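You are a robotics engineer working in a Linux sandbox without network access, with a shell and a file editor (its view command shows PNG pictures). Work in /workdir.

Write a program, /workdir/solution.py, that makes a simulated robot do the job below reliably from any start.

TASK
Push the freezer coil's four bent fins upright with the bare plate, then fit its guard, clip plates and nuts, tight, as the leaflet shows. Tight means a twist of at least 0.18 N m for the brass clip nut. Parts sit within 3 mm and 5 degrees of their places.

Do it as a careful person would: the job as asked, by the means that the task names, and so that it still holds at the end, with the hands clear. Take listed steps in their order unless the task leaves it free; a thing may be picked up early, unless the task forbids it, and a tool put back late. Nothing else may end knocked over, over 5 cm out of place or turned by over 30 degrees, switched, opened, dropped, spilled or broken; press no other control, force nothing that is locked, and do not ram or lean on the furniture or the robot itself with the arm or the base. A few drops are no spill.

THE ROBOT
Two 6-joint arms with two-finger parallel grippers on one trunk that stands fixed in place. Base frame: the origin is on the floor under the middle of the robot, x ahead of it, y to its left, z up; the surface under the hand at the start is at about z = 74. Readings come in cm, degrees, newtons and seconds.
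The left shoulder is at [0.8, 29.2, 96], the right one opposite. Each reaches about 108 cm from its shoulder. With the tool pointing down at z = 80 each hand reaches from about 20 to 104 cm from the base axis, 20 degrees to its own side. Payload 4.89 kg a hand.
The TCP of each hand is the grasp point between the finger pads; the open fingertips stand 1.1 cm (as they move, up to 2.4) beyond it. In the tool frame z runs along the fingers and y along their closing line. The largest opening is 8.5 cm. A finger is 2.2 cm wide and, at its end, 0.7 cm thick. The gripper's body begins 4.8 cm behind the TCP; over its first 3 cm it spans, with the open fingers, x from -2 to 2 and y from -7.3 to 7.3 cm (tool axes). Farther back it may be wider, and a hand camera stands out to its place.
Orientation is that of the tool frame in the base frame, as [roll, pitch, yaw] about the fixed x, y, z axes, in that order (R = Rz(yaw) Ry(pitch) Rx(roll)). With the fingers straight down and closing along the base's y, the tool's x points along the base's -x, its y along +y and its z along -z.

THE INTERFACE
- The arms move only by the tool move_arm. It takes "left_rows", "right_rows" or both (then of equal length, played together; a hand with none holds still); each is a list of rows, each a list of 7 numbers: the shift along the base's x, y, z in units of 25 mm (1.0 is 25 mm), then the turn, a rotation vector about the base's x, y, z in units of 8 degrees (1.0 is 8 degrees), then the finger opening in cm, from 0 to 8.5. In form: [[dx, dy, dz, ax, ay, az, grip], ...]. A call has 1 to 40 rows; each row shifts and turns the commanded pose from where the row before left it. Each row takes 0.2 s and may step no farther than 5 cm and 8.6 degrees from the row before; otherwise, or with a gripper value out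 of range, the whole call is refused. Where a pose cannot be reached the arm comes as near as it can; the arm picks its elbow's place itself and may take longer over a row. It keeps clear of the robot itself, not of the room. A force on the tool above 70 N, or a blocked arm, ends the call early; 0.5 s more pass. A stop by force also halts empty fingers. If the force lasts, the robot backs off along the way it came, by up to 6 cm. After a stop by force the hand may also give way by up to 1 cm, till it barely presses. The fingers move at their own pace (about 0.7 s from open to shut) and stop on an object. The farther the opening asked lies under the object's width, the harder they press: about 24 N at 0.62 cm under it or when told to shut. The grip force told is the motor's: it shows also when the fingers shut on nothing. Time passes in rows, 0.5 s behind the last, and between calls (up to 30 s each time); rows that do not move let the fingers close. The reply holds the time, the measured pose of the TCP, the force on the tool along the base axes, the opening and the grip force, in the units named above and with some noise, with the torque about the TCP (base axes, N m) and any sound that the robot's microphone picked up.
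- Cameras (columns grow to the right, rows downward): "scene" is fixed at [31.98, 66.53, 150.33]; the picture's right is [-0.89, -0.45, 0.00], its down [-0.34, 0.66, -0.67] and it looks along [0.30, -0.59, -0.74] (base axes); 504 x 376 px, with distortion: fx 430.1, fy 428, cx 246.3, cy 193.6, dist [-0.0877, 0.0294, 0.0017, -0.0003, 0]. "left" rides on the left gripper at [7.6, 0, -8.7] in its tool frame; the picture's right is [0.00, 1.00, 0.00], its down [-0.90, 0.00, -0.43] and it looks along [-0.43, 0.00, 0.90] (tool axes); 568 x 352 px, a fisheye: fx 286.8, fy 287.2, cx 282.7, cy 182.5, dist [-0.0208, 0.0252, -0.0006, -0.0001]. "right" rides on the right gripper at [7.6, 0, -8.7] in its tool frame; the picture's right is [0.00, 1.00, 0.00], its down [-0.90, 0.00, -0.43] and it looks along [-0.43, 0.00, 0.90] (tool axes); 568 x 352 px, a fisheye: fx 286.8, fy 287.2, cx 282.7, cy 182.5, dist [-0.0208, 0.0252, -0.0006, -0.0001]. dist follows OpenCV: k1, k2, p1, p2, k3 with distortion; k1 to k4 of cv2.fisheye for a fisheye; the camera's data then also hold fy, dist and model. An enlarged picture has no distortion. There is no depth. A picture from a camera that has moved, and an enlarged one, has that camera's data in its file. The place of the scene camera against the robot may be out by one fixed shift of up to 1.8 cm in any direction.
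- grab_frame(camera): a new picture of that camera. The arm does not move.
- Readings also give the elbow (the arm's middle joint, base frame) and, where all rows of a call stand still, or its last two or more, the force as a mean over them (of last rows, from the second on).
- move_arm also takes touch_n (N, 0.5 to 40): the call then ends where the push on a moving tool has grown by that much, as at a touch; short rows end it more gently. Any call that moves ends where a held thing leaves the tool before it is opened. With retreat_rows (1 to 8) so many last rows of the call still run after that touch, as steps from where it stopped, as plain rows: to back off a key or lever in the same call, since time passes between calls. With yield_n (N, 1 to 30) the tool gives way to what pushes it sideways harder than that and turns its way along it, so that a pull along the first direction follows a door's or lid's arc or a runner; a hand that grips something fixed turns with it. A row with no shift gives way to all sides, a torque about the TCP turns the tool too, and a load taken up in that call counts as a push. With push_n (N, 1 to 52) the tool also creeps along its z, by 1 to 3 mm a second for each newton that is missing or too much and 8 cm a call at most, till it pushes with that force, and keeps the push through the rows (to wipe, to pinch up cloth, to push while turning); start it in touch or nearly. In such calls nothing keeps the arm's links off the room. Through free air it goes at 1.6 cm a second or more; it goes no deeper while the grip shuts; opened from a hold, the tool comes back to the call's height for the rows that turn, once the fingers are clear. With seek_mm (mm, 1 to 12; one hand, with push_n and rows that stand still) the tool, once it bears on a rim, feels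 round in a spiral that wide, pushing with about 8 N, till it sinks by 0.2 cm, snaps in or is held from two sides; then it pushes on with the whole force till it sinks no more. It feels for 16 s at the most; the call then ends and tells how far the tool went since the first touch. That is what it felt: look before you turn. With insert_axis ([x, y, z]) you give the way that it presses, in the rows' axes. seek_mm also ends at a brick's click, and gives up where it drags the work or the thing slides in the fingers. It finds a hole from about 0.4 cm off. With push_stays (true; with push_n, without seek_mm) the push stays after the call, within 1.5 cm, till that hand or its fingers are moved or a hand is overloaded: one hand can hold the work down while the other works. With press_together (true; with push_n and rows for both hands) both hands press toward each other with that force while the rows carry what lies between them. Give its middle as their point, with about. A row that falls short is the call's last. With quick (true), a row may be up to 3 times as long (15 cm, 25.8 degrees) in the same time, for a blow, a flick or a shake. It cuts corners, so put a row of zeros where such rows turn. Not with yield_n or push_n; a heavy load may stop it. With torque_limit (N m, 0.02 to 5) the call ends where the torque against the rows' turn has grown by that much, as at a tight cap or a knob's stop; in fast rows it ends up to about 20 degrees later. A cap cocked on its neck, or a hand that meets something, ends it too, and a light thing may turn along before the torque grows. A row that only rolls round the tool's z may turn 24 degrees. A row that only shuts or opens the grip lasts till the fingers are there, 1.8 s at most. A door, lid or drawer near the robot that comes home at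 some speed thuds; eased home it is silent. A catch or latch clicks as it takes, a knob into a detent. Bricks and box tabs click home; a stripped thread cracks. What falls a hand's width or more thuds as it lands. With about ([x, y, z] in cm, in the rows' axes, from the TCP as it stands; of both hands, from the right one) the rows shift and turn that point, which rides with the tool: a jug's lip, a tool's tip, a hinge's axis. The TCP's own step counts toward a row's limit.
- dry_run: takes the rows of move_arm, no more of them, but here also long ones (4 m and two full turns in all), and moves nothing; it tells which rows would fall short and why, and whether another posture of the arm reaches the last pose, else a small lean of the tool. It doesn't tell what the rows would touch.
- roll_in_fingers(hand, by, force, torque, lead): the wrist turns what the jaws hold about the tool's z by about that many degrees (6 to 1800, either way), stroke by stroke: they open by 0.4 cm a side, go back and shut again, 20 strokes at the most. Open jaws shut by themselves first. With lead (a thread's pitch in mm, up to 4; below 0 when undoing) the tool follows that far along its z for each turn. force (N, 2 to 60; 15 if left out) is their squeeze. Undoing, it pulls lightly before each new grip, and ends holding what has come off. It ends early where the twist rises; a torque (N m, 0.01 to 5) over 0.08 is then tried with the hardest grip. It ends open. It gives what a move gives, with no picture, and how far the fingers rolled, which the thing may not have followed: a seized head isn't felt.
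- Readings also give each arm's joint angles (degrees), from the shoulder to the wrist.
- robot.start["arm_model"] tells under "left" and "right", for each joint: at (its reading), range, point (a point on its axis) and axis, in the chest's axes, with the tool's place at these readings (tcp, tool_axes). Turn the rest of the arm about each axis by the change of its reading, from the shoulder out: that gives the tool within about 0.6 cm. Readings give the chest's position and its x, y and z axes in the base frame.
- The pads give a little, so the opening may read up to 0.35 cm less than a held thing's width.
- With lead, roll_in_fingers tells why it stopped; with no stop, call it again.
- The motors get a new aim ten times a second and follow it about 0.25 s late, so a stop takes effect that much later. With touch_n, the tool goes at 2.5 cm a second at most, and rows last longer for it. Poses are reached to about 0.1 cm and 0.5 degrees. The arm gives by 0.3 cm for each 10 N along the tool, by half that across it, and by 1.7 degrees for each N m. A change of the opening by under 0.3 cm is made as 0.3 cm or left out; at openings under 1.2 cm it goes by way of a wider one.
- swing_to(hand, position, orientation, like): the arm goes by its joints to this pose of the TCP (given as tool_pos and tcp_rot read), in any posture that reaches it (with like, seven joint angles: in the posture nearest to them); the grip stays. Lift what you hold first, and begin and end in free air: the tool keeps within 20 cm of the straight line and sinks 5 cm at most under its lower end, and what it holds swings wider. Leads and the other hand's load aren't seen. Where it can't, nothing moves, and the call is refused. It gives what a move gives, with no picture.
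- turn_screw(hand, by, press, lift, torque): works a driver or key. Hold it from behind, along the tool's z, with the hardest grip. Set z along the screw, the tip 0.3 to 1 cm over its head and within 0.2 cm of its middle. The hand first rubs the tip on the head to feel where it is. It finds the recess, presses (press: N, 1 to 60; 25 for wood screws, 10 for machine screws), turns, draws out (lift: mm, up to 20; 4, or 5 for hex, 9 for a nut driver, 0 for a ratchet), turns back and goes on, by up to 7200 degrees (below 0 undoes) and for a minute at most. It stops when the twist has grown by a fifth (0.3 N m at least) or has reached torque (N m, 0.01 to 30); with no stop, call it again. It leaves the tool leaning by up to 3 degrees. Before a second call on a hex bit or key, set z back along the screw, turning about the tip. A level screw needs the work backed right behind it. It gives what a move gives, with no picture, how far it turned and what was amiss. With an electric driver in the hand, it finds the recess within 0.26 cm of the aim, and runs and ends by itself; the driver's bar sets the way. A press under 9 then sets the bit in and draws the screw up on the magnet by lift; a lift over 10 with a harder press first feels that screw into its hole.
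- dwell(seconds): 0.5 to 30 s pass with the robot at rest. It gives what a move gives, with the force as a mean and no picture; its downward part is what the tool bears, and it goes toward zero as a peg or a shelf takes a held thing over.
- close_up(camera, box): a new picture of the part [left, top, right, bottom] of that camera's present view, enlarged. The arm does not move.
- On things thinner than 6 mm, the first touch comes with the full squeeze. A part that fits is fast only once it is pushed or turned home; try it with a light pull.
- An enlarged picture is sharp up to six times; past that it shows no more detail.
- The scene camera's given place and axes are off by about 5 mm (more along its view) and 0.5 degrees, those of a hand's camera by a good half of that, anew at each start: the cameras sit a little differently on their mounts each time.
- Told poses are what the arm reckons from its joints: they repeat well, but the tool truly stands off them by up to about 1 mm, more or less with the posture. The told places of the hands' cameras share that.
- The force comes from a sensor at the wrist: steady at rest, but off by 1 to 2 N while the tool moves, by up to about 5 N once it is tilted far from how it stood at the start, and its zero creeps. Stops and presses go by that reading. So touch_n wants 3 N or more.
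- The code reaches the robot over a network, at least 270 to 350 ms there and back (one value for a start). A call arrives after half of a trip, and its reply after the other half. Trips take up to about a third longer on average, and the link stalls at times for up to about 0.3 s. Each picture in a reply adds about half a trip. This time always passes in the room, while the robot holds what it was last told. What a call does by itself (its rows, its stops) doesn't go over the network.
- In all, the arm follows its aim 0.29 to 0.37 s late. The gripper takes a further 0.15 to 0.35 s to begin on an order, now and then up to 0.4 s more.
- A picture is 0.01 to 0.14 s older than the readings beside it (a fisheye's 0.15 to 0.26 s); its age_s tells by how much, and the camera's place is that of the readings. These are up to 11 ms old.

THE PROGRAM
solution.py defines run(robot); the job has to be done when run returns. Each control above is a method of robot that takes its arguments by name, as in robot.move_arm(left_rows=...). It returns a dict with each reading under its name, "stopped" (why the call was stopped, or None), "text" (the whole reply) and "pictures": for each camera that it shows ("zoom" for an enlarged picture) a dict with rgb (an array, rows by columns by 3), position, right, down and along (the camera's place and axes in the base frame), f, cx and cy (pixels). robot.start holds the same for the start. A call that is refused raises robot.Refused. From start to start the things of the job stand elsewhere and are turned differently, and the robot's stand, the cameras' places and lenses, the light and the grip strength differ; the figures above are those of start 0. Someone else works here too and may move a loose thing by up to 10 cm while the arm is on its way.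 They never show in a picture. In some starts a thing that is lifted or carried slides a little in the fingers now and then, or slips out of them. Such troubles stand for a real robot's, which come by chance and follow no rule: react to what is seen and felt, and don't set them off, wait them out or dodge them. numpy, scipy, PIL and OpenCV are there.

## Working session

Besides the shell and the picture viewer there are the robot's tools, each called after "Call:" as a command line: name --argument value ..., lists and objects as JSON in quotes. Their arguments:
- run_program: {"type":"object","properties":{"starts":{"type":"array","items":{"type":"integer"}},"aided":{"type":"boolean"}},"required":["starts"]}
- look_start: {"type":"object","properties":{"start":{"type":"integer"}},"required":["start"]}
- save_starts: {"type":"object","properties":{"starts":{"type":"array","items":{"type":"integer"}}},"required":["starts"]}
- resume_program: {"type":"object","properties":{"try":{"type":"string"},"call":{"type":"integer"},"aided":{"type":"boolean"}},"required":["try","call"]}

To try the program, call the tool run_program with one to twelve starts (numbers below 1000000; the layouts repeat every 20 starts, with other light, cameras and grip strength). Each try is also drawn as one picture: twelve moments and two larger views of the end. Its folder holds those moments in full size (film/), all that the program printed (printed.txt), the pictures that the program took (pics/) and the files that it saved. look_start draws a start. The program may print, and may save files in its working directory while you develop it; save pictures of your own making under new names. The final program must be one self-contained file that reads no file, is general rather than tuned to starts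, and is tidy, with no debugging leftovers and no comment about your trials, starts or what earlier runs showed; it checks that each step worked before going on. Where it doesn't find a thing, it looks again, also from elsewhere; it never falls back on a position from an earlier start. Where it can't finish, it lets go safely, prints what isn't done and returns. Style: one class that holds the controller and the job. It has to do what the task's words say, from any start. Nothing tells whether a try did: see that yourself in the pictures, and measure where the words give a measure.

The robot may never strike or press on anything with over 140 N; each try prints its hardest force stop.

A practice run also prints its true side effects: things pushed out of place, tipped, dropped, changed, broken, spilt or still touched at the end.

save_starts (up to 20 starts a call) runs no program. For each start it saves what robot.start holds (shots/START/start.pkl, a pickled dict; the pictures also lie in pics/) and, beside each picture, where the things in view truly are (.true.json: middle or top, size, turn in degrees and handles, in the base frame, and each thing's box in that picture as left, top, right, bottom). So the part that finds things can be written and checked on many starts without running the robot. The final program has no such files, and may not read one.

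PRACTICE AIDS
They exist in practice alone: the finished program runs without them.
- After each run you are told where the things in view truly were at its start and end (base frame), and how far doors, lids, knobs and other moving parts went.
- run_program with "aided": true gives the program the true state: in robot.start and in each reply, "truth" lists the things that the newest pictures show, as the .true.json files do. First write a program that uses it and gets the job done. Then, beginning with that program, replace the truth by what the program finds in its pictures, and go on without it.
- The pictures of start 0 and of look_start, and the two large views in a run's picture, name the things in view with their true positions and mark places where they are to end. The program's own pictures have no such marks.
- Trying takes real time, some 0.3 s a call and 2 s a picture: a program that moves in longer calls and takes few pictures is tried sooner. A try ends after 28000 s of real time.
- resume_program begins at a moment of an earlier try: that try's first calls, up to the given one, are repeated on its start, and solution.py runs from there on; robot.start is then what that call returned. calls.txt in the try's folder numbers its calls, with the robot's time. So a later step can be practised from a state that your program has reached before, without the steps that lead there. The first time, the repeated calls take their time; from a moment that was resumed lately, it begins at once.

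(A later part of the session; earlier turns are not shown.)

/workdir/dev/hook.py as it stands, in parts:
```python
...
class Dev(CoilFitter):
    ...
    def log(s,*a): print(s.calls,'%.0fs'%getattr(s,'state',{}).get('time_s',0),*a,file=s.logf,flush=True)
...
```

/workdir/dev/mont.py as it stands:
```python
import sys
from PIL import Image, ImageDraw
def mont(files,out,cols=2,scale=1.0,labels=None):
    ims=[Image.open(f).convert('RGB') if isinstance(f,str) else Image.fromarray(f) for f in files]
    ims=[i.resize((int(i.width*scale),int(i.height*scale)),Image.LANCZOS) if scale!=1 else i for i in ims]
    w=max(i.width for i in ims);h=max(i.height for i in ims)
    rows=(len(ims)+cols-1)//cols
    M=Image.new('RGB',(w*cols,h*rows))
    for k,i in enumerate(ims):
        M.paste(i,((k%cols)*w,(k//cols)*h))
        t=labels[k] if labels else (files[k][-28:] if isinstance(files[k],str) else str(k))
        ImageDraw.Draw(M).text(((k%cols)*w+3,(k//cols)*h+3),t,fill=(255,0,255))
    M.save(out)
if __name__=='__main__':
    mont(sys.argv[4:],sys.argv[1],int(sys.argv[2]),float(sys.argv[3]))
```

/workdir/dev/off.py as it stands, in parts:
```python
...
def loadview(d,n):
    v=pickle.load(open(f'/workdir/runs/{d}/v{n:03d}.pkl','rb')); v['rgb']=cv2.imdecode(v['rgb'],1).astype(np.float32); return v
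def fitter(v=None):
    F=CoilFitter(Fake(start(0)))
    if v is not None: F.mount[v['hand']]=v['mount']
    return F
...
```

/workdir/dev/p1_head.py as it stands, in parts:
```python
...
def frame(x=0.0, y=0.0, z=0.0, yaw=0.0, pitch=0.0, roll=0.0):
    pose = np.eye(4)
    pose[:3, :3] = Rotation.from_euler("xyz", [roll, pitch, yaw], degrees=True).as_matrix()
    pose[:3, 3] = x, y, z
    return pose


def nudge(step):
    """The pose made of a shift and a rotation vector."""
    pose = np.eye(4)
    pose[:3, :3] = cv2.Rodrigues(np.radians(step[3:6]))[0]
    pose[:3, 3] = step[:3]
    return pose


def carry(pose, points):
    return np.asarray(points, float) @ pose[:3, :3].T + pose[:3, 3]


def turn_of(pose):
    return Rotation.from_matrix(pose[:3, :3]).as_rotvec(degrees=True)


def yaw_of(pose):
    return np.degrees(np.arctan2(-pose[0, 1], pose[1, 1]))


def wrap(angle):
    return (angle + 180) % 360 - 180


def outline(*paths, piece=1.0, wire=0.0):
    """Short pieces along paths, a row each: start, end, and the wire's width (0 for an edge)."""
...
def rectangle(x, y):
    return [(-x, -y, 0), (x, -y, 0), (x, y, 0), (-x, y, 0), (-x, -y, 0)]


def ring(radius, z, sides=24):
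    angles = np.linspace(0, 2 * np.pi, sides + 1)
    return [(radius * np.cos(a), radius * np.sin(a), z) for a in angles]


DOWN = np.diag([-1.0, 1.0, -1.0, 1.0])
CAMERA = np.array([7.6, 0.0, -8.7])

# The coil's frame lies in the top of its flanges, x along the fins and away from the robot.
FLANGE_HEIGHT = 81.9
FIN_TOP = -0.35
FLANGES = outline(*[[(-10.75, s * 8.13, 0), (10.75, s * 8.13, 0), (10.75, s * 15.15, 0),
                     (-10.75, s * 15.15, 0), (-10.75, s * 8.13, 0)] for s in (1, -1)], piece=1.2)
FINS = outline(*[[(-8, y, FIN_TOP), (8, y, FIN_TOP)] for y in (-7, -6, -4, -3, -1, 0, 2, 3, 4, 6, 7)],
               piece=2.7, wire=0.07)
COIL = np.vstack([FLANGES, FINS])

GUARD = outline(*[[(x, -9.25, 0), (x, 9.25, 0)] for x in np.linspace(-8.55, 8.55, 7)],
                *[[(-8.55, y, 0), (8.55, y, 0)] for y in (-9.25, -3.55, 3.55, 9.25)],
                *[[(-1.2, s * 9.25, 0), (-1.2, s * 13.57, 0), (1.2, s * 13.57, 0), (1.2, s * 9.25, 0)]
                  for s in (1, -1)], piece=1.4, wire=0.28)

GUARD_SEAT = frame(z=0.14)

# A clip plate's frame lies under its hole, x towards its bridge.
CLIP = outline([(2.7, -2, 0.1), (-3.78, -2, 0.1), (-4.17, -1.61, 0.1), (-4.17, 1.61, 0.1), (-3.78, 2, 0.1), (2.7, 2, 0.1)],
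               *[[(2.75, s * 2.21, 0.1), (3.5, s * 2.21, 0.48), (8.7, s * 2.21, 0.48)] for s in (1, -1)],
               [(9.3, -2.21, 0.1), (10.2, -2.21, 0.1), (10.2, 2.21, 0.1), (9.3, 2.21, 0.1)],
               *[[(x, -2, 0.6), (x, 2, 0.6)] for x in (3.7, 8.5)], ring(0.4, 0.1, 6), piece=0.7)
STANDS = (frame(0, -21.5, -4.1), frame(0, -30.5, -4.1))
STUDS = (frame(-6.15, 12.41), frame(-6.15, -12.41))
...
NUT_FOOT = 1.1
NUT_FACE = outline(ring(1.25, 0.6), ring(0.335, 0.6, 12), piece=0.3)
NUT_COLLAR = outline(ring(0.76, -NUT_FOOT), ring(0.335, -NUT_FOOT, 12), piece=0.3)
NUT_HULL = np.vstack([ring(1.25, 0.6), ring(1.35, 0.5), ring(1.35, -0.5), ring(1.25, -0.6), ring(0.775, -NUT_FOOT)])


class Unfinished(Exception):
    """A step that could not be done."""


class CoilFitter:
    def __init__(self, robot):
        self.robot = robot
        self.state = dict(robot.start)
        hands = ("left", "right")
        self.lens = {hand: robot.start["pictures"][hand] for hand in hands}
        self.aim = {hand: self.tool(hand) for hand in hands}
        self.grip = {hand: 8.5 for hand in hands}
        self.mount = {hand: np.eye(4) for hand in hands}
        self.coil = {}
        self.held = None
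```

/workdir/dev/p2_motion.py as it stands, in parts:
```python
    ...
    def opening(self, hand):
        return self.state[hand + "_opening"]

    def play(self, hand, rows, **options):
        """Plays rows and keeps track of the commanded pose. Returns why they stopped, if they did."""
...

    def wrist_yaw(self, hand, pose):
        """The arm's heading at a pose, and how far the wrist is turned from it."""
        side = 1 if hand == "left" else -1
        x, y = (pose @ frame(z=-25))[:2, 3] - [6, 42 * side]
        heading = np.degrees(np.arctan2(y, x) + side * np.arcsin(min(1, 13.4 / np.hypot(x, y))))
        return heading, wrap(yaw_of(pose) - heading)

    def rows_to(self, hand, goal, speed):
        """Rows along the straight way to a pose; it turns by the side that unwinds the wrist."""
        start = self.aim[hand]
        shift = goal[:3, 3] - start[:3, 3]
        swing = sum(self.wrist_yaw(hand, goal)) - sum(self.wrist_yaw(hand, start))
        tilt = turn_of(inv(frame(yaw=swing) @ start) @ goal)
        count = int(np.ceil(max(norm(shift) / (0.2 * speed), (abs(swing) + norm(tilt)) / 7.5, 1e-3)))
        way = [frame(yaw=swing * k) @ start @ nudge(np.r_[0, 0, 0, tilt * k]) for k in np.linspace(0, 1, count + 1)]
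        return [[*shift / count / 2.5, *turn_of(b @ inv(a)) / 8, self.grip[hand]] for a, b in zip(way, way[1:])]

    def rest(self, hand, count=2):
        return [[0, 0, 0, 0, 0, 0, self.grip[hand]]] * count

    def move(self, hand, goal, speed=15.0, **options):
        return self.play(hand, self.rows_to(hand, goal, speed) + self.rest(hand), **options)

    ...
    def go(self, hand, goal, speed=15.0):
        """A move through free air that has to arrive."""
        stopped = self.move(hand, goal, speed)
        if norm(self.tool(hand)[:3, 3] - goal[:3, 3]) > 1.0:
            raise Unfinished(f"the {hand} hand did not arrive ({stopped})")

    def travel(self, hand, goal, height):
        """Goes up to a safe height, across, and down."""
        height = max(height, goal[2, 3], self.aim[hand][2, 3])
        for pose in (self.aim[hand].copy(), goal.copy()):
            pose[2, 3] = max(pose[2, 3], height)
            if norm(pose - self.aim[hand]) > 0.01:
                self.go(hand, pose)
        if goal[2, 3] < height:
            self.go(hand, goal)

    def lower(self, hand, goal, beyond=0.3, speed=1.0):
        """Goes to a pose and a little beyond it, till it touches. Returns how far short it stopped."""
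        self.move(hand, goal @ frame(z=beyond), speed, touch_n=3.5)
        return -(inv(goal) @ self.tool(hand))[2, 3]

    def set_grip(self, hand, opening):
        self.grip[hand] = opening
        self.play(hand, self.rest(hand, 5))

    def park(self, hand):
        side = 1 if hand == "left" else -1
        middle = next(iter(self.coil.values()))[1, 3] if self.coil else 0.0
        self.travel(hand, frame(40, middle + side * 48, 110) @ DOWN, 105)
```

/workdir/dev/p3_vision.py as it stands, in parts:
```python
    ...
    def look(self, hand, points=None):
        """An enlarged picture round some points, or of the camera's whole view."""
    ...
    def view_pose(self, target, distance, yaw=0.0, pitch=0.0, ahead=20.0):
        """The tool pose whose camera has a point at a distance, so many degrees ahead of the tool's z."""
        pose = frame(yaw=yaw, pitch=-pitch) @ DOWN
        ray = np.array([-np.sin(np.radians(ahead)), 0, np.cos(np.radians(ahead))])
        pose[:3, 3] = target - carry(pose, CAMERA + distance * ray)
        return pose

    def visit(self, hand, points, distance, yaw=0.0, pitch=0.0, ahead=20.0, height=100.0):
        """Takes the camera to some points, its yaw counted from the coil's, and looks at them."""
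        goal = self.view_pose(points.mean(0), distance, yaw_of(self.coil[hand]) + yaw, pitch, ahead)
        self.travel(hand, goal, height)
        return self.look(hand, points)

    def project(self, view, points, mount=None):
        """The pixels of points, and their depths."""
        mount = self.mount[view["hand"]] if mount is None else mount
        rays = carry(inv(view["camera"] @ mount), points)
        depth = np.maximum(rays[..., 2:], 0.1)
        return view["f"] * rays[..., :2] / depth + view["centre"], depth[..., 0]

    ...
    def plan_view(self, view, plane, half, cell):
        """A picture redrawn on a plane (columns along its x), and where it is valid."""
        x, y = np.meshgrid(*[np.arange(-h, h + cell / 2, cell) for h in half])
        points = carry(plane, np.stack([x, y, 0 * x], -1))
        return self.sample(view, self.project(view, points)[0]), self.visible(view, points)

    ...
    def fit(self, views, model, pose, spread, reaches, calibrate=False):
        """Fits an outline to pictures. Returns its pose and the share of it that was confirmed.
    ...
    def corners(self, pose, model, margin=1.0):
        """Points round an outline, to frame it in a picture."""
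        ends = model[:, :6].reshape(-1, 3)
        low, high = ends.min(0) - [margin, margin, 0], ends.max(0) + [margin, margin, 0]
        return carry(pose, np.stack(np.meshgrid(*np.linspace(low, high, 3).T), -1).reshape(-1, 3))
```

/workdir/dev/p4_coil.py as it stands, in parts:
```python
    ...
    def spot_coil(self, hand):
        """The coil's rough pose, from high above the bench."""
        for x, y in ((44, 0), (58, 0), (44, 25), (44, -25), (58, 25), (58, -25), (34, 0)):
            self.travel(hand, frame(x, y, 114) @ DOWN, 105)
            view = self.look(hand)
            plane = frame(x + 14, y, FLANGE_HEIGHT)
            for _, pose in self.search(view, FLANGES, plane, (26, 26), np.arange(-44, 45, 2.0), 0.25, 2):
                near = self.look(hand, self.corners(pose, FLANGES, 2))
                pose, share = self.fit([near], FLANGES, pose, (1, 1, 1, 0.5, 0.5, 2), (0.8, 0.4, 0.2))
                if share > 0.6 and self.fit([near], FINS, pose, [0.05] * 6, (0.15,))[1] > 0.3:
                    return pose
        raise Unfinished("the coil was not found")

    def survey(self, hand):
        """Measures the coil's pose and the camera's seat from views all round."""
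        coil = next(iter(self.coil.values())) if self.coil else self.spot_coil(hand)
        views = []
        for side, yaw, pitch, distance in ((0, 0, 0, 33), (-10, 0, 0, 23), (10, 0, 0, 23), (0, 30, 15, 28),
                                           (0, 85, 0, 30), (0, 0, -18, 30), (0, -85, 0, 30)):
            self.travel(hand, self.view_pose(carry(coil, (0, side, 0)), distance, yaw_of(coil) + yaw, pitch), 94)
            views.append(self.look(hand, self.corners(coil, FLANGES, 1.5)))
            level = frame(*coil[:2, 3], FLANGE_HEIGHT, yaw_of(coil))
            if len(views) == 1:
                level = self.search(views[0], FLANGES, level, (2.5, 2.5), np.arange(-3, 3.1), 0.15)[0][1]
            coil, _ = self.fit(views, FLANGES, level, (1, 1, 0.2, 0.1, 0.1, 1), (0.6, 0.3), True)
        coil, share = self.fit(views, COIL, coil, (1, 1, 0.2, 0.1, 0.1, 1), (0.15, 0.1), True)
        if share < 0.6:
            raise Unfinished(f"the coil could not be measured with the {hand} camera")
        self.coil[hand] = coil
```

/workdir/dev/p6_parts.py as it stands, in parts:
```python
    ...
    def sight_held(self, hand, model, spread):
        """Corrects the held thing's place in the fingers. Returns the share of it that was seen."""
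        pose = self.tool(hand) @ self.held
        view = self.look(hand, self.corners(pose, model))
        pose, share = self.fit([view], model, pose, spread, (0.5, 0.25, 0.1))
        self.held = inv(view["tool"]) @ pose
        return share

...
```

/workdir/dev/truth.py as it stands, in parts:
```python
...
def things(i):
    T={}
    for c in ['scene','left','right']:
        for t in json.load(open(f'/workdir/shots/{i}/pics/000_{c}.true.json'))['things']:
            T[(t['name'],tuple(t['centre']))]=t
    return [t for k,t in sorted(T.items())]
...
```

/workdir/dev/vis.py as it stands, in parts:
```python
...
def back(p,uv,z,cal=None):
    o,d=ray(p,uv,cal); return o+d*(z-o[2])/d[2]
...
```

```bash
cd /workdir && cp -r dev /tmp/dev_bak1 && python3 - <<'E'
p='dev/p1_head.py'; s=open(p).read()
s=s.replace('''DOWN = np.diag([-1.0, 1.0, -1.0, 1.0])
CAMERA = np.array([7.6, 0.0, -8.7])
''','''DOWN = np.diag([-1.0, 1.0, -1.0, 1.0])
CAMERA = np.array([7.6, 0.0, -8.7])
SIDES = {"left": 1, "right": -1}
ARM_BASES = {"left": np.array([6.0, 42.0, 96.0]), "right": np.array([6.0, -42.0, 96.0])}
ARM_REACH = 81.2

# Balls (x, y, z, radius) round the hand, in the tool frame; a finger's y counts from its pad.
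FINGER_BALLS = np.array([(x, 0.35, z, 0.5) for x in (-0.75, 0, 0.75) for z in (2.1, 1.2)]
                        + [(x, 0.65, z, 0.85) for x in (-0.5, 0.5) for z in (0, -1.2)]
                        + [(x, y, z, 1.1) for x in (-1.1, 1.1)
                           for y, z in ((1.6, -2.2), (2.7, -2.6), (3.2, -4.1), (3.7, -5.7), (4.2, -7.3))])
BODY_BALLS = np.array([(0, y, z, 2.7) for y in (-2.4, 0, 2.4) for z in (-6.6, -9)]
                      + [(0, 0, z, 4.6) for z in (-13, -17, -21)] + [(-4.2, 0, -10, 3), (5, 0, -11, 2.5), (8.1, 0, -9.9, 3)])
''')
s=s.replace('''COIL = np.vstack([FLANGES, FINS])
''','''COIL = np.vstack([FLANGES, FINS])
BOARD_TOP = -7.03
BENCH_TOP = -7.9
# Boxes (lowest and highest corner) round what stands on the bench, in the coil's frame.
OBSTACLES = np.array([[(-23, -90, -20), (70, 90, BENCH_TOP)],
                      [(-17, -36, -8), (12, 36, BOARD_TOP)],
                      [(-10.75, -15.15, -8), (10.75, 15.15, 0.4)],
                      [(-2.3, -0.3, 0), (2.3, 0.3, 2.7)],              # the guard's tab
                      [(-4.45, -22.5, -8), (10.5, -20.5, -3.8)],       # the clip plates' stands
                      [(-4.45, -31.5, -8), (10.5, -29.5, -3.8)],
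                      [(-14.5, -31.9, -8), (-8.5, -29.1, -3.45)],      # the bare plate and its holder
                      [(-13.8, -30.8, -8), (-9.2, -29.8, 7.4)],
                      [(-30, -90, -8), (30, -41, -4)],                 # the shirts
                      *[[(14 + 0.36 * h, -23, -8), (40, 29, h - 3.5)] for h in range(0, 23, 2)]])  # the leaflet
''')
s=s.replace('''NUT_COLLAR = outline(ring(0.76, -NUT_FOOT), ring(0.335, -NUT_FOOT, 12), piece=0.3)
''','''NUT_BACK = outline(ring(1.25, -0.6), ring(0.335, -NUT_FOOT, 12), piece=0.3)
''')
s=s.replace('''ring(0.775, -NUT_FOOT)])
''','''ring(0.775, -NUT_FOOT)])
NUT_SEAT = frame(z=0.1 + NUT_FOOT)
NUT_REST = frame(0, -12.41, 0.62 + NUT_FOOT)
NUT_LOOKOUTS = ((-15, -4), (-13, -24), (5, -29), (17, -26), (-15, 14), (-2, -8), (-2, 10), (-8, -42), (10, -42), (0, 27))
TIGHT = 0.3
''')
s=s.replace('''        hands = ("left", "right")
        self.lens = {hand: robot.start["pictures"][hand] for hand in hands}
        self.aim = {hand: self.tool(hand) for hand in hands}
        self.grip = {hand: 8.5 for hand in hands}
        self.mount = {hand: np.eye(4) for hand in hands}
        self.coil = {}
        self.held = None
''','''        self.lens = {hand: robot.start["pictures"][hand] for hand in SIDES}
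        self.aim = {hand: self.tool(hand) for hand in SIDES}
        self.grip = {hand: 8.5 for hand in SIDES}
        self.mount = {hand: np.eye(4) for hand in SIDES}
        self.coil = {}          # the coil's pose, as each arm reckons it
        self.cast = np.zeros(3)  # the right camera's colour cast
        self.held = None        # the held thing's pose in the tool frame
        self.origin = None      # where that thing was taken from
''')
open(p,'w').write(s)

p='dev/p2_motion.py'; s=open(p).read()
a=s.index('    def wrist_yaw'); b=s.index('    def rows_to')
s=s[:a]+'''    def wrist(self, hand, pose):
        """The arm's heading at a tool pose, and points along its wrist from the hand to the forearm."""
        centre = carry(pose, (0, 0, -24.2))
        x, y, _ = centre - ARM_BASES[hand]
        heading = np.arctan2(y, x) + SIDES[hand] * np.arcsin(min(1, 13.4 / np.hypot(x, y)))
        across = np.array([-np.sin(heading), np.cos(heading), 0])
        ahead = np.cross(pose[:3, 2], across)
        corner = centre - 10 * ahead / norm(ahead)
        return np.degrees(heading), np.array([centre, *[corner + SIDES[hand] * k * across for k in (0, 6.7, 13.4)]])

    def wrist_yaw(self, hand, pose):
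        """The arm's heading at a tool pose, and how far the hand is turned from it."""
        heading = self.wrist(hand, pose)[0]
        return heading, wrap(yaw_of(pose) - heading)

    def overreach(self, hand, pose):
        return max(0, norm(self.wrist(hand, pose)[1][-1] - ARM_BASES[hand]) - ARM_REACH)

    def within_reach(self, hand, pose):
        """A pose, drawn towards the arm's base as far as it is out of reach."""
        inward = (ARM_BASES[hand] - pose[:3, 3]) * [1, 1, 0]
        for _ in range(60):
            if self.overreach(hand, pose):
                pose = frame(*0.5 * inward / norm(inward)) @ pose
        return pose

    def overlap(self, hand, centres, radii):
        """How deep the deepest of some balls lies in what stands on the bench."""
        points = carry(inv(self.coil[hand]), centres)[:, None]
        outside = np.maximum(OBSTACLES[:, 0] - points, points - OBSTACLES[:, 1])
        gaps = norm(np.maximum(outside, 0), axis=2) + np.minimum(outside.max(2), 0)
        return max(0, (radii - gaps.min(1)).max())

    def crowding(self, hand, pose, opening):
        """How deep the hand and wrist would lie in what stands on the bench."""
        finger = FINGER_BALLS + [0, opening / 2, 0, 0]
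        balls = np.vstack([finger, finger * [1, -1, 1, 1], BODY_BALLS])
        return self.overlap(hand, np.vstack([carry(pose, balls[:, :3]), self.wrist(hand, pose)[1]]),
                            np.r_[balls[:, 3], [7.0] * 4])

    def awkwardness(self, hand, pose, opening):
        """A cost for coming to a pose along the fingers: crowding, reach, lean and the wrist's twist."""
        way = [pose @ frame(z=-back) for back in (0, 2, 4)]
        lean = np.degrees(np.arccos(np.clip(-pose[2, 2], -1, 1)))
        twist = abs(self.wrist_yaw(hand, pose)[1])
        return (10 * max(self.crowding(hand, step, opening) + self.overreach(hand, step) for step in way)
                + (lean / 45) ** 4 + lean / 90 + twist / 900 + max(0, twist - 155))

'''+s[b:]
a=s.index('    def travel'); b=s.index('    def lower')
s=s[:a]+'''    def travel(self, hand, goal, height=0.0):
        """Goes up to a height that clears what stands on the bench, across, and down."""
        start = self.aim[hand].copy()
        height = max(height, goal[2, 3], start[2, 3])
        for height in np.arange(height, height + 11, 2):
            up, over = (self.within_reach(hand, frame(z=height - pose[2, 3]) @ pose) for pose in (start, goal))
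            if hand not in self.coil or not any(self.crowding(hand, pose, self.grip[hand])
                                                for pose in self.way(hand, up, over, 2.0)):
                break
        for pose in (up, over, goal):
            if norm(pose - self.aim[hand]) > 0.01:
                self.go(hand, pose)

'''+s[b:]
a=s.index('    def rows_to'); b=s.index('    def rest')
s=s[:a]+'''    def way(self, hand, start, goal, stride):
        """Poses along the straight way between two; it turns by the side that unwinds the wrist."""
        shift = goal[:3, 3] - start[:3, 3]
        swing = sum(self.wrist_yaw(hand, goal)) - sum(self.wrist_yaw(hand, start))
        tilt = turn_of(inv(frame(yaw=swing) @ start) @ goal)
        count = int(np.ceil(max(norm(shift) / stride, (abs(swing) + norm(tilt)) / 7.5, 1e-3)))
        poses = []
        for share in np.linspace(0, 1, count + 1):
            poses.append(frame(yaw=swing * share) @ start @ nudge(np.r_[0, 0, 0, tilt * share]))
            poses[-1][:3, 3] = start[:3, 3] + share * shift
        return poses

    def rows_to(self, hand, goal, speed):
        way = self.way(hand, self.aim[hand], goal, 0.2 * speed)
        return [[*(b - a)[:3, 3] / 2.5, *turn_of(b @ inv(a)) / 8, self.grip[hand]] for a, b in zip(way, way[1:])]

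'''+s[b:]
s=s.replace('''        side = 1 if hand == "left" else -1
        middle = next(iter(self.coil.values()))[1, 3] if self.coil else 0.0
        self.travel(hand, frame(40, middle + side * 48, 110) @ DOWN, 105)''','''        middle = next(iter(self.coil.values()))[1, 3] if self.coil else 0.0
        self.travel(hand, frame(40, middle + SIDES[hand] * 48, 110) @ DOWN, 105)''')
open(p,'w').write(s)

p='dev/p3_vision.py'; s=open(p).read()
s=s.replace('''        self.travel(hand, goal, height)
        return self.look(hand, points)''','''        self.travel(hand, self.within_reach(hand, goal), height)
        return self.look(hand, points)''')
open(p,'w').write(s)
p='dev/p4_coil.py'; s=open(p).read()
s=s.replace('''            self.travel(hand, self.view_pose(carry(coil, (0, side, 0)), distance, yaw_of(coil) + yaw, pitch), 94)
''','''            goal = self.view_pose(carry(coil, (0, side, 0)), distance, yaw_of(coil) + yaw, pitch)
            self.travel(hand, self.within_reach(hand, goal), 94)
''').replace('self.travel(hand, frame(x, y, 114) @ DOWN, 105)','self.travel(hand, self.within_reach(hand, frame(x, y, 114) @ DOWN), 105)')
open(p,'w').write(s)
E
cat > dev/p7_nuts.py <<'E'
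    # ---- Finding nuts

    def measure_cast(self, view):
        """Learns the camera's colour cast from what is nearly grey in a picture."""
        colours = view["rgb"][::4, ::4].reshape(-1, 3)
        tints = np.log(colours[(colours.min(1) > 40) & (colours.max(1) < 220)] + 10)
        tints -= tints[:, 1:2]
        for spread in (0.2, 0.15, 0.1, 0.07):
            near = norm(tints - self.cast, axis=1) < spread
            if near.any():
                self.cast = np.median(tints[near], 0)

    def brass_patches(self, view, plane, half, cell, level):
        """The rims of the brass-coloured patches of about a nut's size, as points on a plane."""
        def disc(size):
            return cv2.getStructuringElement(cv2.MORPH_ELLIPSE, (int(size / cell) | 1,) * 2)

        def rims(mask):
            return cv2.findContours(mask, cv2.RETR_EXTERNAL, cv2.CHAIN_APPROX_NONE)[0]

        image, valid = self.plan_view(view, plane, (half, half), cell)
        image = cv2.GaussianBlur(image, (0, 0), 0.8)
        red, green, blue = (np.log(image + 10) - self.cast).transpose(2, 0, 1)
        brass = green - blue - np.maximum(1.4 * (red - green), 0.55 * (green - red)) > level
        _, labels, stats, _ = cv2.connectedComponentsWithStats(np.uint8((image[..., 1] > 200) & (red < green + 0.12)))
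        glare = (stats[labels, cv2.CC_STAT_AREA] * cell ** 2 < 7) & (labels > 0)
        mask = cv2.morphologyEx(np.uint8((brass | glare) & valid), cv2.MORPH_CLOSE, disc(0.1))
        cv2.drawContours(mask, rims(mask), -1, 1, cv2.FILLED)
        patches = []
        for rim in rims(cv2.morphologyEx(mask, cv2.MORPH_OPEN, disc(0.45))):
            sides = np.array(cv2.minAreaRect(rim)[1]) * cell
            left, top, width, height = cv2.boundingRect(rim)
            if 1.2 < sides.min() and 2 < sides.max() < 5 and brass[top:top + height, left:left + width].mean() > 0.04:
                patches.append(carry(plane, np.c_[rim[:, 0] * cell - half, np.zeros(len(rim))]))
        return patches

    def poses_from_rims(self, views, rims):
        """The poses of a nut that explain its rims in some pictures: the best, and maybe that one flipped."""
        ways = np.array(ring(1, 0, 36))[1:, :2].T
        middle = np.vstack(rims).mean(0)
        extents = [(self.project(view, rim)[0] @ ways).max(0) for view, rim in zip(views, rims)]
        pixels = [self.project(view, middle)[1] / view["f"] for view in views]

        def misses(step, start):
            hull = carry(start @ nudge(np.r_[step, 0]), NUT_HULL)
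            return np.concatenate([((self.project(view, hull)[0] @ ways).max(0) - extent) * pixel
                                   for view, extent, pixel in zip(views, extents, pixels)])

        def solve(start):
            answer = least_squares(misses, np.zeros(5), loss="soft_l1", f_scale=0.03, x_scale=[1, 1, 1, 40, 40],
                                   max_nfev=25, args=(start,))
            return start @ nudge(np.r_[answer.x, 0]), abs(answer.fun).mean()

        nut, miss = min((solve(frame(*middle, yaw, pitch)) for yaw in (0, 90, 180, 270) for pitch in (20, 70, 120)),
                        key=lambda answer: answer[1])
        flipped, flipped_miss = solve(nut @ frame(roll=180))
        return [nut, flipped] if flipped_miss < miss + 0.015 else [nut]

    def fit_nut_end(self, views, nut):
        """Fits the end of a nut that faces the cameras. A nut that nearly stands is taken to stand."""
        facing = [(inv(nut) @ view["camera"])[2, 3] for view in views]
        side = np.sign(max(facing, key=abs))
        views = [view for view, height in zip(views, facing) if side * height > 4] or views
        model = NUT_FACE if side > 0 else NUT_BACK
        nut, share = self.fit(views, model, nut, (0.1, 0.1, 0.1, 3, 3, 0.01), (0.2, 0.1))
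        if tilt_of(nut) < 5:
            return self.fit(views, model, frame(*nut[:3, 3]), (0.1, 0.1, 0.1, 0.01, 0.01, 0.01), (0.1,))
        return nut, share

    def nut_in(self, views, spot):
        """The pose of the nut that two pictures show near a spot, or None."""
        found = [(None, 0.55)]
        for level in (0.25, 0.35, 0.17):
            patches = [self.brass_patches(view, frame(*spot), 4.0, 0.03, level) for view in views]
            if all(patches) and max(share for _, share in found) < 0.85:
                rims = [min(rims, key=lambda rim: norm(rim.mean(0) - spot)) for rims in patches]
                found += [self.fit_nut_end(views, nut) for nut in self.poses_from_rims(views, rims)]
        return max(found, key=lambda answer: answer[1])[0]

    def measure_nut(self, spot):
        """Looks at a spot from two free sides. Returns the pose of the nut there, or None."""
        def cost(yaw):
            pose = self.within_reach("right", self.view_pose(spot, 29, yaw_of(self.coil["right"]) + yaw, 6, 24))
            sight = np.linspace(spot, carry(pose, CAMERA), 20)[2:]
            return self.awkwardness("right", pose, 4.0) + 2 * self.overlap("right", sight, 1.5)

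        yaws = sorted(range(-150, 151, 15), key=cost)
        yaws = yaws[0], next(yaw for yaw in yaws if abs(wrap(yaw - yaws[0])) >= 75)
        points = spot + np.array(rectangle(3.2, 3.2))
        return self.nut_in([self.visit("right", points, 29, yaw, 6, 24, 90) for yaw in yaws], spot)

    def find_nut(self):
        """The pose of a nut that is on neither stud."""
        coil = self.coil["right"]
        self.set_grip("right", 4.0)
        for x, y in NUT_LOOKOUTS:
            view = self.visit("right", carry(coil @ frame(x, y, -6), rectangle(14, 14)), 34, 0, 0, 8, 95)
            self.measure_cast(view)
            for z in (BOARD_TOP + 1, 1.2):
                for rim in self.brass_patches(view, coil @ frame(x, y, z), 18, 0.08, 0.28):
                    spot = rim.mean(0)
                    place = carry(inv(coil), spot)
                    on_coil = (abs(place[:2]) < (11, 15.5)).all()
                    fitted = any(norm((place - stud[:3, 3])[:2]) < 2 for stud in STUDS[:self.nuts_done])
                    if on_coil == (z > 0) and place[0] > -23 and not fitted:
                        nut = self.measure_nut(spot)
                        if nut is not None:
                            return nut
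        raise Unfinished("no loose nut was found")

    # ---- Fitting nuts

    def plan_nut(self, nut):
        """How to grip a nut, and where to set it down first if it cannot go straight to a stud."""
        def hold(spin, lean):
            return frame(z=0.3, yaw=spin) @ frame(pitch=lean) @ frame(z=1.45) @ DOWN

        def easiest(place, lean):
            poses = [place @ hold(spin, lean) for spin in range(0, 360, 10)]
            costs = [self.awkwardness("right", pose, 4.0) if pose[2, 2] < -0.3 else np.inf for pose in poses]
            return min(costs), poses[np.argmin(costs)]

        plans = []
        if tilt_of(nut) < 1:
            cost, grasp = easiest(nut, 0)
            plans.append((cost - 1.5, grasp, None))
        for lean in range(-140, 141, 10):
            cost, grasp = easiest(nut, lean)
            for extra, rest in ((0, self.coil["right"] @ NUT_REST), (8, self.coil["right"] @ NUT_SIDE_REST)):
                if cost < np.inf:
                    rest_cost, release = easiest(rest, lean)
                    plans.append((cost + rest_cost + extra, grasp, release))
        cost, grasp, release = min(plans, key=lambda plan: plan[0])
        self.log("plan", round(cost, 2), "tilt", tilt_of(nut), "at", (inv(self.coil["right"]) @ nut)[:3, 3], "grasp z", grasp[:3, 2], yaw_of(grasp), release is not None and (release[:3, 2], yaw_of(release)))
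        return grasp, release

    def take_nut(self):
        """Picks up a nut along its axis; one that lies awkwardly is first stood on a clip plate's pad."""
        nut = self.find_nut()
        for _ in range(4):
            grasp, release = self.plan_nut(nut)
            self.travel("right", grasp @ frame(z=-4), 88.5)
            self.pick("right", nut, grasp, 2.7, 4.0)
            if release is None:
                return
            spot = (release @ self.held)[:3, 3]
            self.travel("right", frame(z=1.2) @ release, 88.5)
            self.move("right", frame(z=-0.4) @ release, 1.0, touch_n=3.5)
            self.release("right", 4.0)
            nut = self.measure_nut(spot)
            if nut is None:
                raise Unfinished("a nut did not stay where it was set down")
        raise Unfinished("a nut could not be stood upright")

    def start_nut(self, seat):
        """Sets the held nut on the tip of a stud."""
        def over(height):
            tool = seat @ frame(z=height) @ DOWN
            return frame(*carry(seat, (0, 0, height)) - (tool @ self.held)[:3, 3]) @ tool

        self.travel("right", over(1.8), 88.5)
        for height in (1.8, 1.4):
            if self.sight_held("right", NUT_FACE, (0.3, 0.1, 0.3, 1, 5, 0.01)) < 0.5:
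                raise Unfinished("the nut is not in the fingers")
            self.go("right", over(height), 4)
        short = self.lower("right", over(0.6), 0.6)
        self.log("nut short", short)

    def sight_nut(self, seat, height):
        """How high above its seat the right camera sees the nut on a stud, or None."""
        expected = seat @ frame(z=height)
        view = self.look("right", self.corners(expected, NUT_FACE))
        nut, share = self.fit([view], NUT_FACE, expected, (0.03, 0.03, 0.5, 1, 1, 0.01), (0.5, 0.25, 0.1))
        return nut if share > 0.5 else None

    def tighten_nut(self, seat):
        height = 0.6
        for _ in range(8):
            self.state = self.robot.roll_in_fingers(hand="right", by=1080, lead=1.0, torque=TIGHT)
            stopped = self.state["stopped"]
            self.aim["right"], self.grip["right"], self.held = self.tool("right"), 4.0, None
            nut = self.sight_nut(seat, max(0, height - 0.25))
            if nut is None:
                raise Unfinished("the nut came off its stud")
            height = (inv(seat) @ nut)[2, 3]
            self.log("nut height", height, (inv(seat) @ self.tool("right"))[:3, 3])
            self.go("right", frame(*carry(nut, (0, 0, 1.75)), yaw_of(seat)) @ DOWN, 3)
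            if stopped:
                break
        self.set_grip("right", 2.0)
        before = self.tool("right")
        self.play("right", [[0, 0, 0, 0, 0, -0.1, 2.0]] * 30, torque_limit=0.25)
        self.log("twist", turn_of(inv(before) @ self.tool("right")))
        self.play("right", self.rest("right"))
        self.release("right", 4.0)

    def fit_nut(self, stud):
        seat = self.coil["right"] @ stud @ NUT_SEAT
        self.take_nut()
        self.start_nut(seat)
        self.tighten_nut(seat)
        self.nuts_done += 1

E
python3 - <<'E'
p='/workdir/dev/p1_head.py'; s=open(p).read()
s=s.replace('''def wrap(''','''def tilt_of(pose):
    return np.degrees(np.arccos(np.clip(pose[2, 2], -1, 1)))


def wrap(''')
s=s.replace("NUT_LOOKOUTS =","NUT_SIDE_REST = frame(-14, -20, BOARD_TOP + 1.35, pitch=90)\nNUT_LOOKOUTS =")
s=s.replace("        self.origin = None","        self.nuts_done = 0\n        self.origin = None")
open(p,'w').write(s)
p='/workdir/dev/p2_motion.py'; s=open(p).read()
s=s.replace('''    def park(''','''    def pick(self, hand, thing, grasp, width, opening):
        """Goes on along the fingers to a grasp, grips a thing of some width, and lifts it a little."""
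        if self.grip[hand] != opening:
            self.set_grip(hand, opening)
        if self.lower(hand, grasp, 0, 2.5) > 0.25:
            raise Unfinished("the fingers met something on their way to a part")
        self.set_grip(hand, max(0.0, width - 0.6))
        self.held, self.origin = inv(self.tool(hand)) @ thing, thing
        self.shift(hand, (0, 0, 2.5), 3)
        if abs(self.opening(hand) - width) > 0.3:
            raise Unfinished("a part was missed or slipped out of the fingers")

    def release(self, hand, opening, back=4.0):
        """Opens the fingers and draws them back."""
        self.set_grip(hand, opening)
        self.held = None
        self.go(hand, self.within_reach(hand, self.aim[hand] @ frame(z=-back)), 5)

    def park(''')
open(p,'w').write(s)
E
cat > /tmp/n.py <<'E'
exec(open('dev/off.py').read())
CoilFitter.log=lambda s,*a:print('   ',*a)
sets=[(f'014_start{s}',s,(57 if s==39 else 52)+k) for s in(25,26,35,37,38,39) for k in(0,2)]
for d,s,n in sets:
    vs=[loadview(d,n+k) for k in(0,1)];F=fitter(vs[0]);F.measure_cast(loadview(d,54 if s==39 else 49));F.coil['right']=vs[0]['coil']
    T=[t for t in things(s%20) if 'nut' in t['name']]
    t=min(T,key=lambda t:norm(F.project(vs[0],np.array(t['centre']))[0]-284))
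    t0=time.time()
    P=F.nut_in(vs,np.array([*t['centre'][:2],76]))
    print(s,'err',carry(P,(0,0,-.25))-t['centre'],'tilt %.1f'%tilt_of(P),t['tilt'],'end %.2f %.2f'%(F.fit_nut_end(vs,P)[1],F.fit_nut_end(vs,P@frame(roll=180))[1]),'%.1fs'%(time.time()-t0))
    t0=time.time();F.plan_nut(P);print('    %.1fs'%(time.time()-t0))
for s in(25,26,35,37,38,39):
    out=[]
    for k,(x,y) in enumerate(((-15,-4),(-13,-24),(5,-29))):
        v=loadview(f'014_start{s}',(54 if s==39 else 49)+k);F=fitter(v);F.measure_cast(v)
        out.append([np.round(carry(inv(v['coil']),p.mean(0))[:2],1).tolist() for p in F.brass_patches(v,v['coil']@frame(x,y,-6),18,0.08,0.28)])
    print(s,out)
E
python3 /tmp/n.py
```

```text
25 err [-0.1   0.    0.12] tilt 0.0 0 end 0.99 0.68 0.6s
    plan -0.13 tilt 0.00013660645141687732 at [-14.67 -25.42  -5.74] grasp z [ 0.  0. -1.] 59.99999999662298 False
    1.9s
25 err [-0.19  0.04  0.01] tilt 47.2 49 end 0.97 0.67 0.5s
    plan 0.77 tilt 47.203668099184846 at [-18.03   3.04  -6.44] grasp z [ 0.45 -0.08 -0.89] -4.701829241648509 (array([-0.31, -0.13, -0.94]), np.float64(22.799611086871447))
    1.7s
26 err [-0.03  0.12  0.12] tilt 0.0 0 end 1.00 0.67 0.6s
    plan -1.45 tilt 0.00011332377886789978 at [  6.13 -26.47  -5.77] grasp z [ 0.  0. -1.] -40.00000000598862 False
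    1.7s
26 err [-0.07  0.05  0.05] tilt 12.7 13 end 0.96 0.67 0.5s
    plan 0.23 tilt 12.66655792251209 at [ 13.19 -32.9   -6.53] grasp z [-0.22 -0.04 -0.98] -51.86831433186535 (array([-0.,  0., -1.]), np.float64(21.655190675498897))
    1.7s
35 err [-0.04  0.01  0.01] tilt 89.8 90 end 0.97 0.78 0.5s
    plan 5.93 tilt 89.78841727216259 at [-18.84  -2.43  -6.51] grasp z [ 0.62  0.17 -0.77] 9.753289563569837 (array([-0.62,  0.45, -0.64]), np.float64(-36.33709751097797))
    1.4s
35 err [-0.03 -0.02  0.05] tilt 0.0 0 end 1.00 0.67 0.5s
    plan -1.49 tilt 0.00032806911983815574 at [  2.35 -25.99  -5.84] grasp z [ 0.  0. -1.] -10.000000015859028 False
    1.8s
37 err [-0.03  0.12  0.13] tilt 0.0 0 end 1.00 0.71 0.8s
    plan -1.42 tilt 6.928729526743564e-05 at [ -4.62 -26.69  -5.83] grasp z [ 0.  0. -1.] 80.00000000734674 False
    2.0s
37 err [0.13 0.11 0.03] tilt 87.9 90 end 0.81 0.64 1.5s
    plan 4.55 tilt 87.88611318565899 at [ 13.88 -31.55  -6.56] grasp z [-0.6  -0.13 -0.79] 11.041836962867345 (array([ 0.68,  0.36, -0.64]), np.float64(27.968668741319412))
    2.1s
38 err [-0.03  0.05  0.18] tilt 0.0 0 end 1.00 0.72 0.8s
    plan -1.49 tilt 0.00018397187750643785 at [ -6.46 -34.28  -5.93] grasp z [ 0.  0. -1.] 10.000000007817974 False
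    2.4s
38 err [-0.04 -0.02  0.11] tilt 40.6 42 end 0.81 0.58 1.1s
    plan 0.62 tilt 40.624977285152475 at [  2.12 -37.18  -6.56] grasp z [-0.03  0.35 -0.94] -79.89054086124264 (array([ 0.3 ,  0.16, -0.94]), np.float64(28.29740282437219))
    2.0s
39 err [0.06 0.02 0.23] tilt 0.0 0 end 1.00 0.68 0.8s
    plan -1.5 tilt 0.00026920418599699926 at [-15.3   -2.57  -5.84] grasp z [ 0.  0. -1.] 30.000000017180763 False
    2.2s
39 err [0.   0.   0.27] tilt 0.0 0 end 1.00 0.67 1.8s
    plan 1.29 tilt 0.00022382714628796426 at [ 21.05 -24.57  -6.77] grasp z [-0.09  0.49 -0.87] 99.99999998230811 (array([ 0.47,  0.17, -0.87]), np.float64(20.05781992906205))
    1.9s
25 [[[-17.9, 2.9]], [[-14.6, -25.4]], []]
26 [[], [], [[6.1, -26.5], [12.9, -32.8]]]
35 [[[-18.6, -2.4]], [[2.5, -26.0]], [[2.3, -26.0]]]
37 [[], [[-4.3, -26.8]], [[-4.7, -26.7], [13.5, -31.5]]]
38 [[], [[1.7, -36.6]], [[-6.5, -34.3], [2.1, -36.9]]]
39 [[[-15.3, -2.6]], [], [[20.6, -24.7]]]
```

```bash
cd /workdir && grep -h -E "fit (GUARD|CLIP|HOLDER)" runs/014_start{25,35,37,38,39}/log.txt | awk '{printf "%s:%s ",$4,$7} END{print ""}' | fold -w 200; grep -h "CHECKPOINT" runs/014_start35/log.txt; grep -h -E "fit (GUARD|CLIP|HOLDER|STANDING)" runs/014_start37/log.txt | cut -c1-140
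```

```text
HOLDER:0.96 GUARD:0.98 GUARD:1.00 GUARD:0.83 GUARD:0.82 GUARD:0.83 GUARD:0.99 CLIP:0.87 CLIP:0.79 CLIP:0.82 CLIP:0.70 CLIP:0.87 CLIP:0.85 CLIP:0.58 CLIP:0.78 HOLDER:0.91 GUARD:0.98 GUARD:0.99 GUARD:0.
82 GUARD:0.81 GUARD:0.82 GUARD:0.95 CLIP:0.85 CLIP:0.81 CLIP:0.82 CLIP:0.51 CLIP:0.82 CLIP:0.81 CLIP:0.60 CLIP:0.67 HOLDER:0.93 GUARD:0.98 GUARD:1.00 GUARD:0.84 GUARD:0.76 GUARD:0.76 GUARD:0.92 CLIP:0
.85 CLIP:0.77 CLIP:0.83 CLIP:0.70 CLIP:0.82 CLIP:0.79 CLIP:0.85 CLIP:0.61 HOLDER:0.96 GUARD:0.99 GUARD:0.99 GUARD:0.86 GUARD:0.82 GUARD:0.82 GUARD:0.92 CLIP:0.79 CLIP:0.80 CLIP:0.80 CLIP:0.48 CLIP:0.8
1 CLIP:0.80 CLIP:0.78 CLIP:0.72 HOLDER:0.91 GUARD:0.98 GUARD:1.00 GUARD:0.84 GUARD:0.79 GUARD:0.82 GUARD:0.89 CLIP:0.82 CLIP:0.79 CLIP:0.81 CLIP:0.69 CLIP:0.84 CLIP:0.82 CLIP:0.66 CLIP:0.69 
50 100s CHECKPOINT survey
132 289s CHECKPOINT fins
159 351s CHECKPOINT guard
206 442s CHECKPOINT clips
57 113s fit STANDING_PLATE [17, 18] share 0.65 at [ 40.86 -25.91  74.98] yaw 8.62 step [-0.03  0.    0.07] [-0.44 -0.19  0.66] 
124 261s fit HOLDER [30] share 0.93 at [ 40.89 -25.88  78.44] yaw 8.02 step [-0.    0.03 -0.02] [0.   0.   0.05] 
134 286s fit GUARD [31] share 0.98 at [41.91 31.77 74.93] yaw -82.13 step [ 0.04  0.06 -0.03] [ 0.01  0.05 -0.01] 
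137 292s fit GUARD [32] share 1.00 at [42.07 31.85 75.06] yaw -82.16 step [-0.05  0.17  0.13] [-0.22 -0.08 -0.03] 
143 305s fit GUARD [33] share 0.84 at [42.05 31.87 78.08] yaw -82.23 step [0.01 0.01 0.05] [ 0.02 -0.02 -0.03] 
147 313s fit GUARD [34] share 0.76 at [48.07  5.82 83.57] yaw -172.00 step [-0.03  0.04 -0.26] [-0.    0.08  0.03] 
149 315s fit GUARD [35] share 0.76 at [48.06  5.82 83.11] yaw -171.98 step [ 0.03 -0.    0.01] [0.02 0.03 0.02] 
156 330s fit GUARD [36] share 0.92 at [48.1   5.93 82.  ] yaw -172.14 step [-0.04 -0.1  -0.01] [-0.1  -0.13 -0.02] 
161 344s fit CLIP [37] share 0.85 at [ 51.05 -15.39  77.79] yaw 7.98 step [ 0.02  0.01 -0.02] [-0.07  0.55  0.01] 
168 359s fit CLIP [38] share 0.77 at [ 51.04 -15.39  80.27] yaw 7.97 step [-0.01  0.02 -0.01] [ 0.7  -0.38  0.07] 
172 367s fit CLIP [39] share 0.83 at [40.27 17.41 83.96] yaw 7.94 step [0.01 0.   0.01] [0.25 0.04 0.07] 
181 382s fit CLIP [42] share 0.70 at [40.24 17.33 82.02] yaw 8.06 step [-0.    0.    0.11] [-0.1  -0.41  0.09] 
185 390s fit CLIP [43] share 0.82 at [ 52.31 -24.32  77.79] yaw 7.96 step [ 0.03 -0.01 -0.01] [-0.04  0.53 -0.01] 
192 404s fit CLIP [44] share 0.79 at [ 52.25 -24.34  80.22] yaw 7.98 step [-0.04  0.01 -0.05] [-0.14 -0.22  0.08] 
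196 411s fit CLIP [45] share 0.85 at [43.72 -7.27 83.92] yaw 7.93 step [0.04 0.01 0.01] [ 0.1   0.01 -0.05] 
205 426s fit CLIP [48] share 0.61 at [43.68 -7.21 82.  ] yaw 7.96 step [-0.    0.04  0.09] [ 0.32 -0.29 -0.01] 
```

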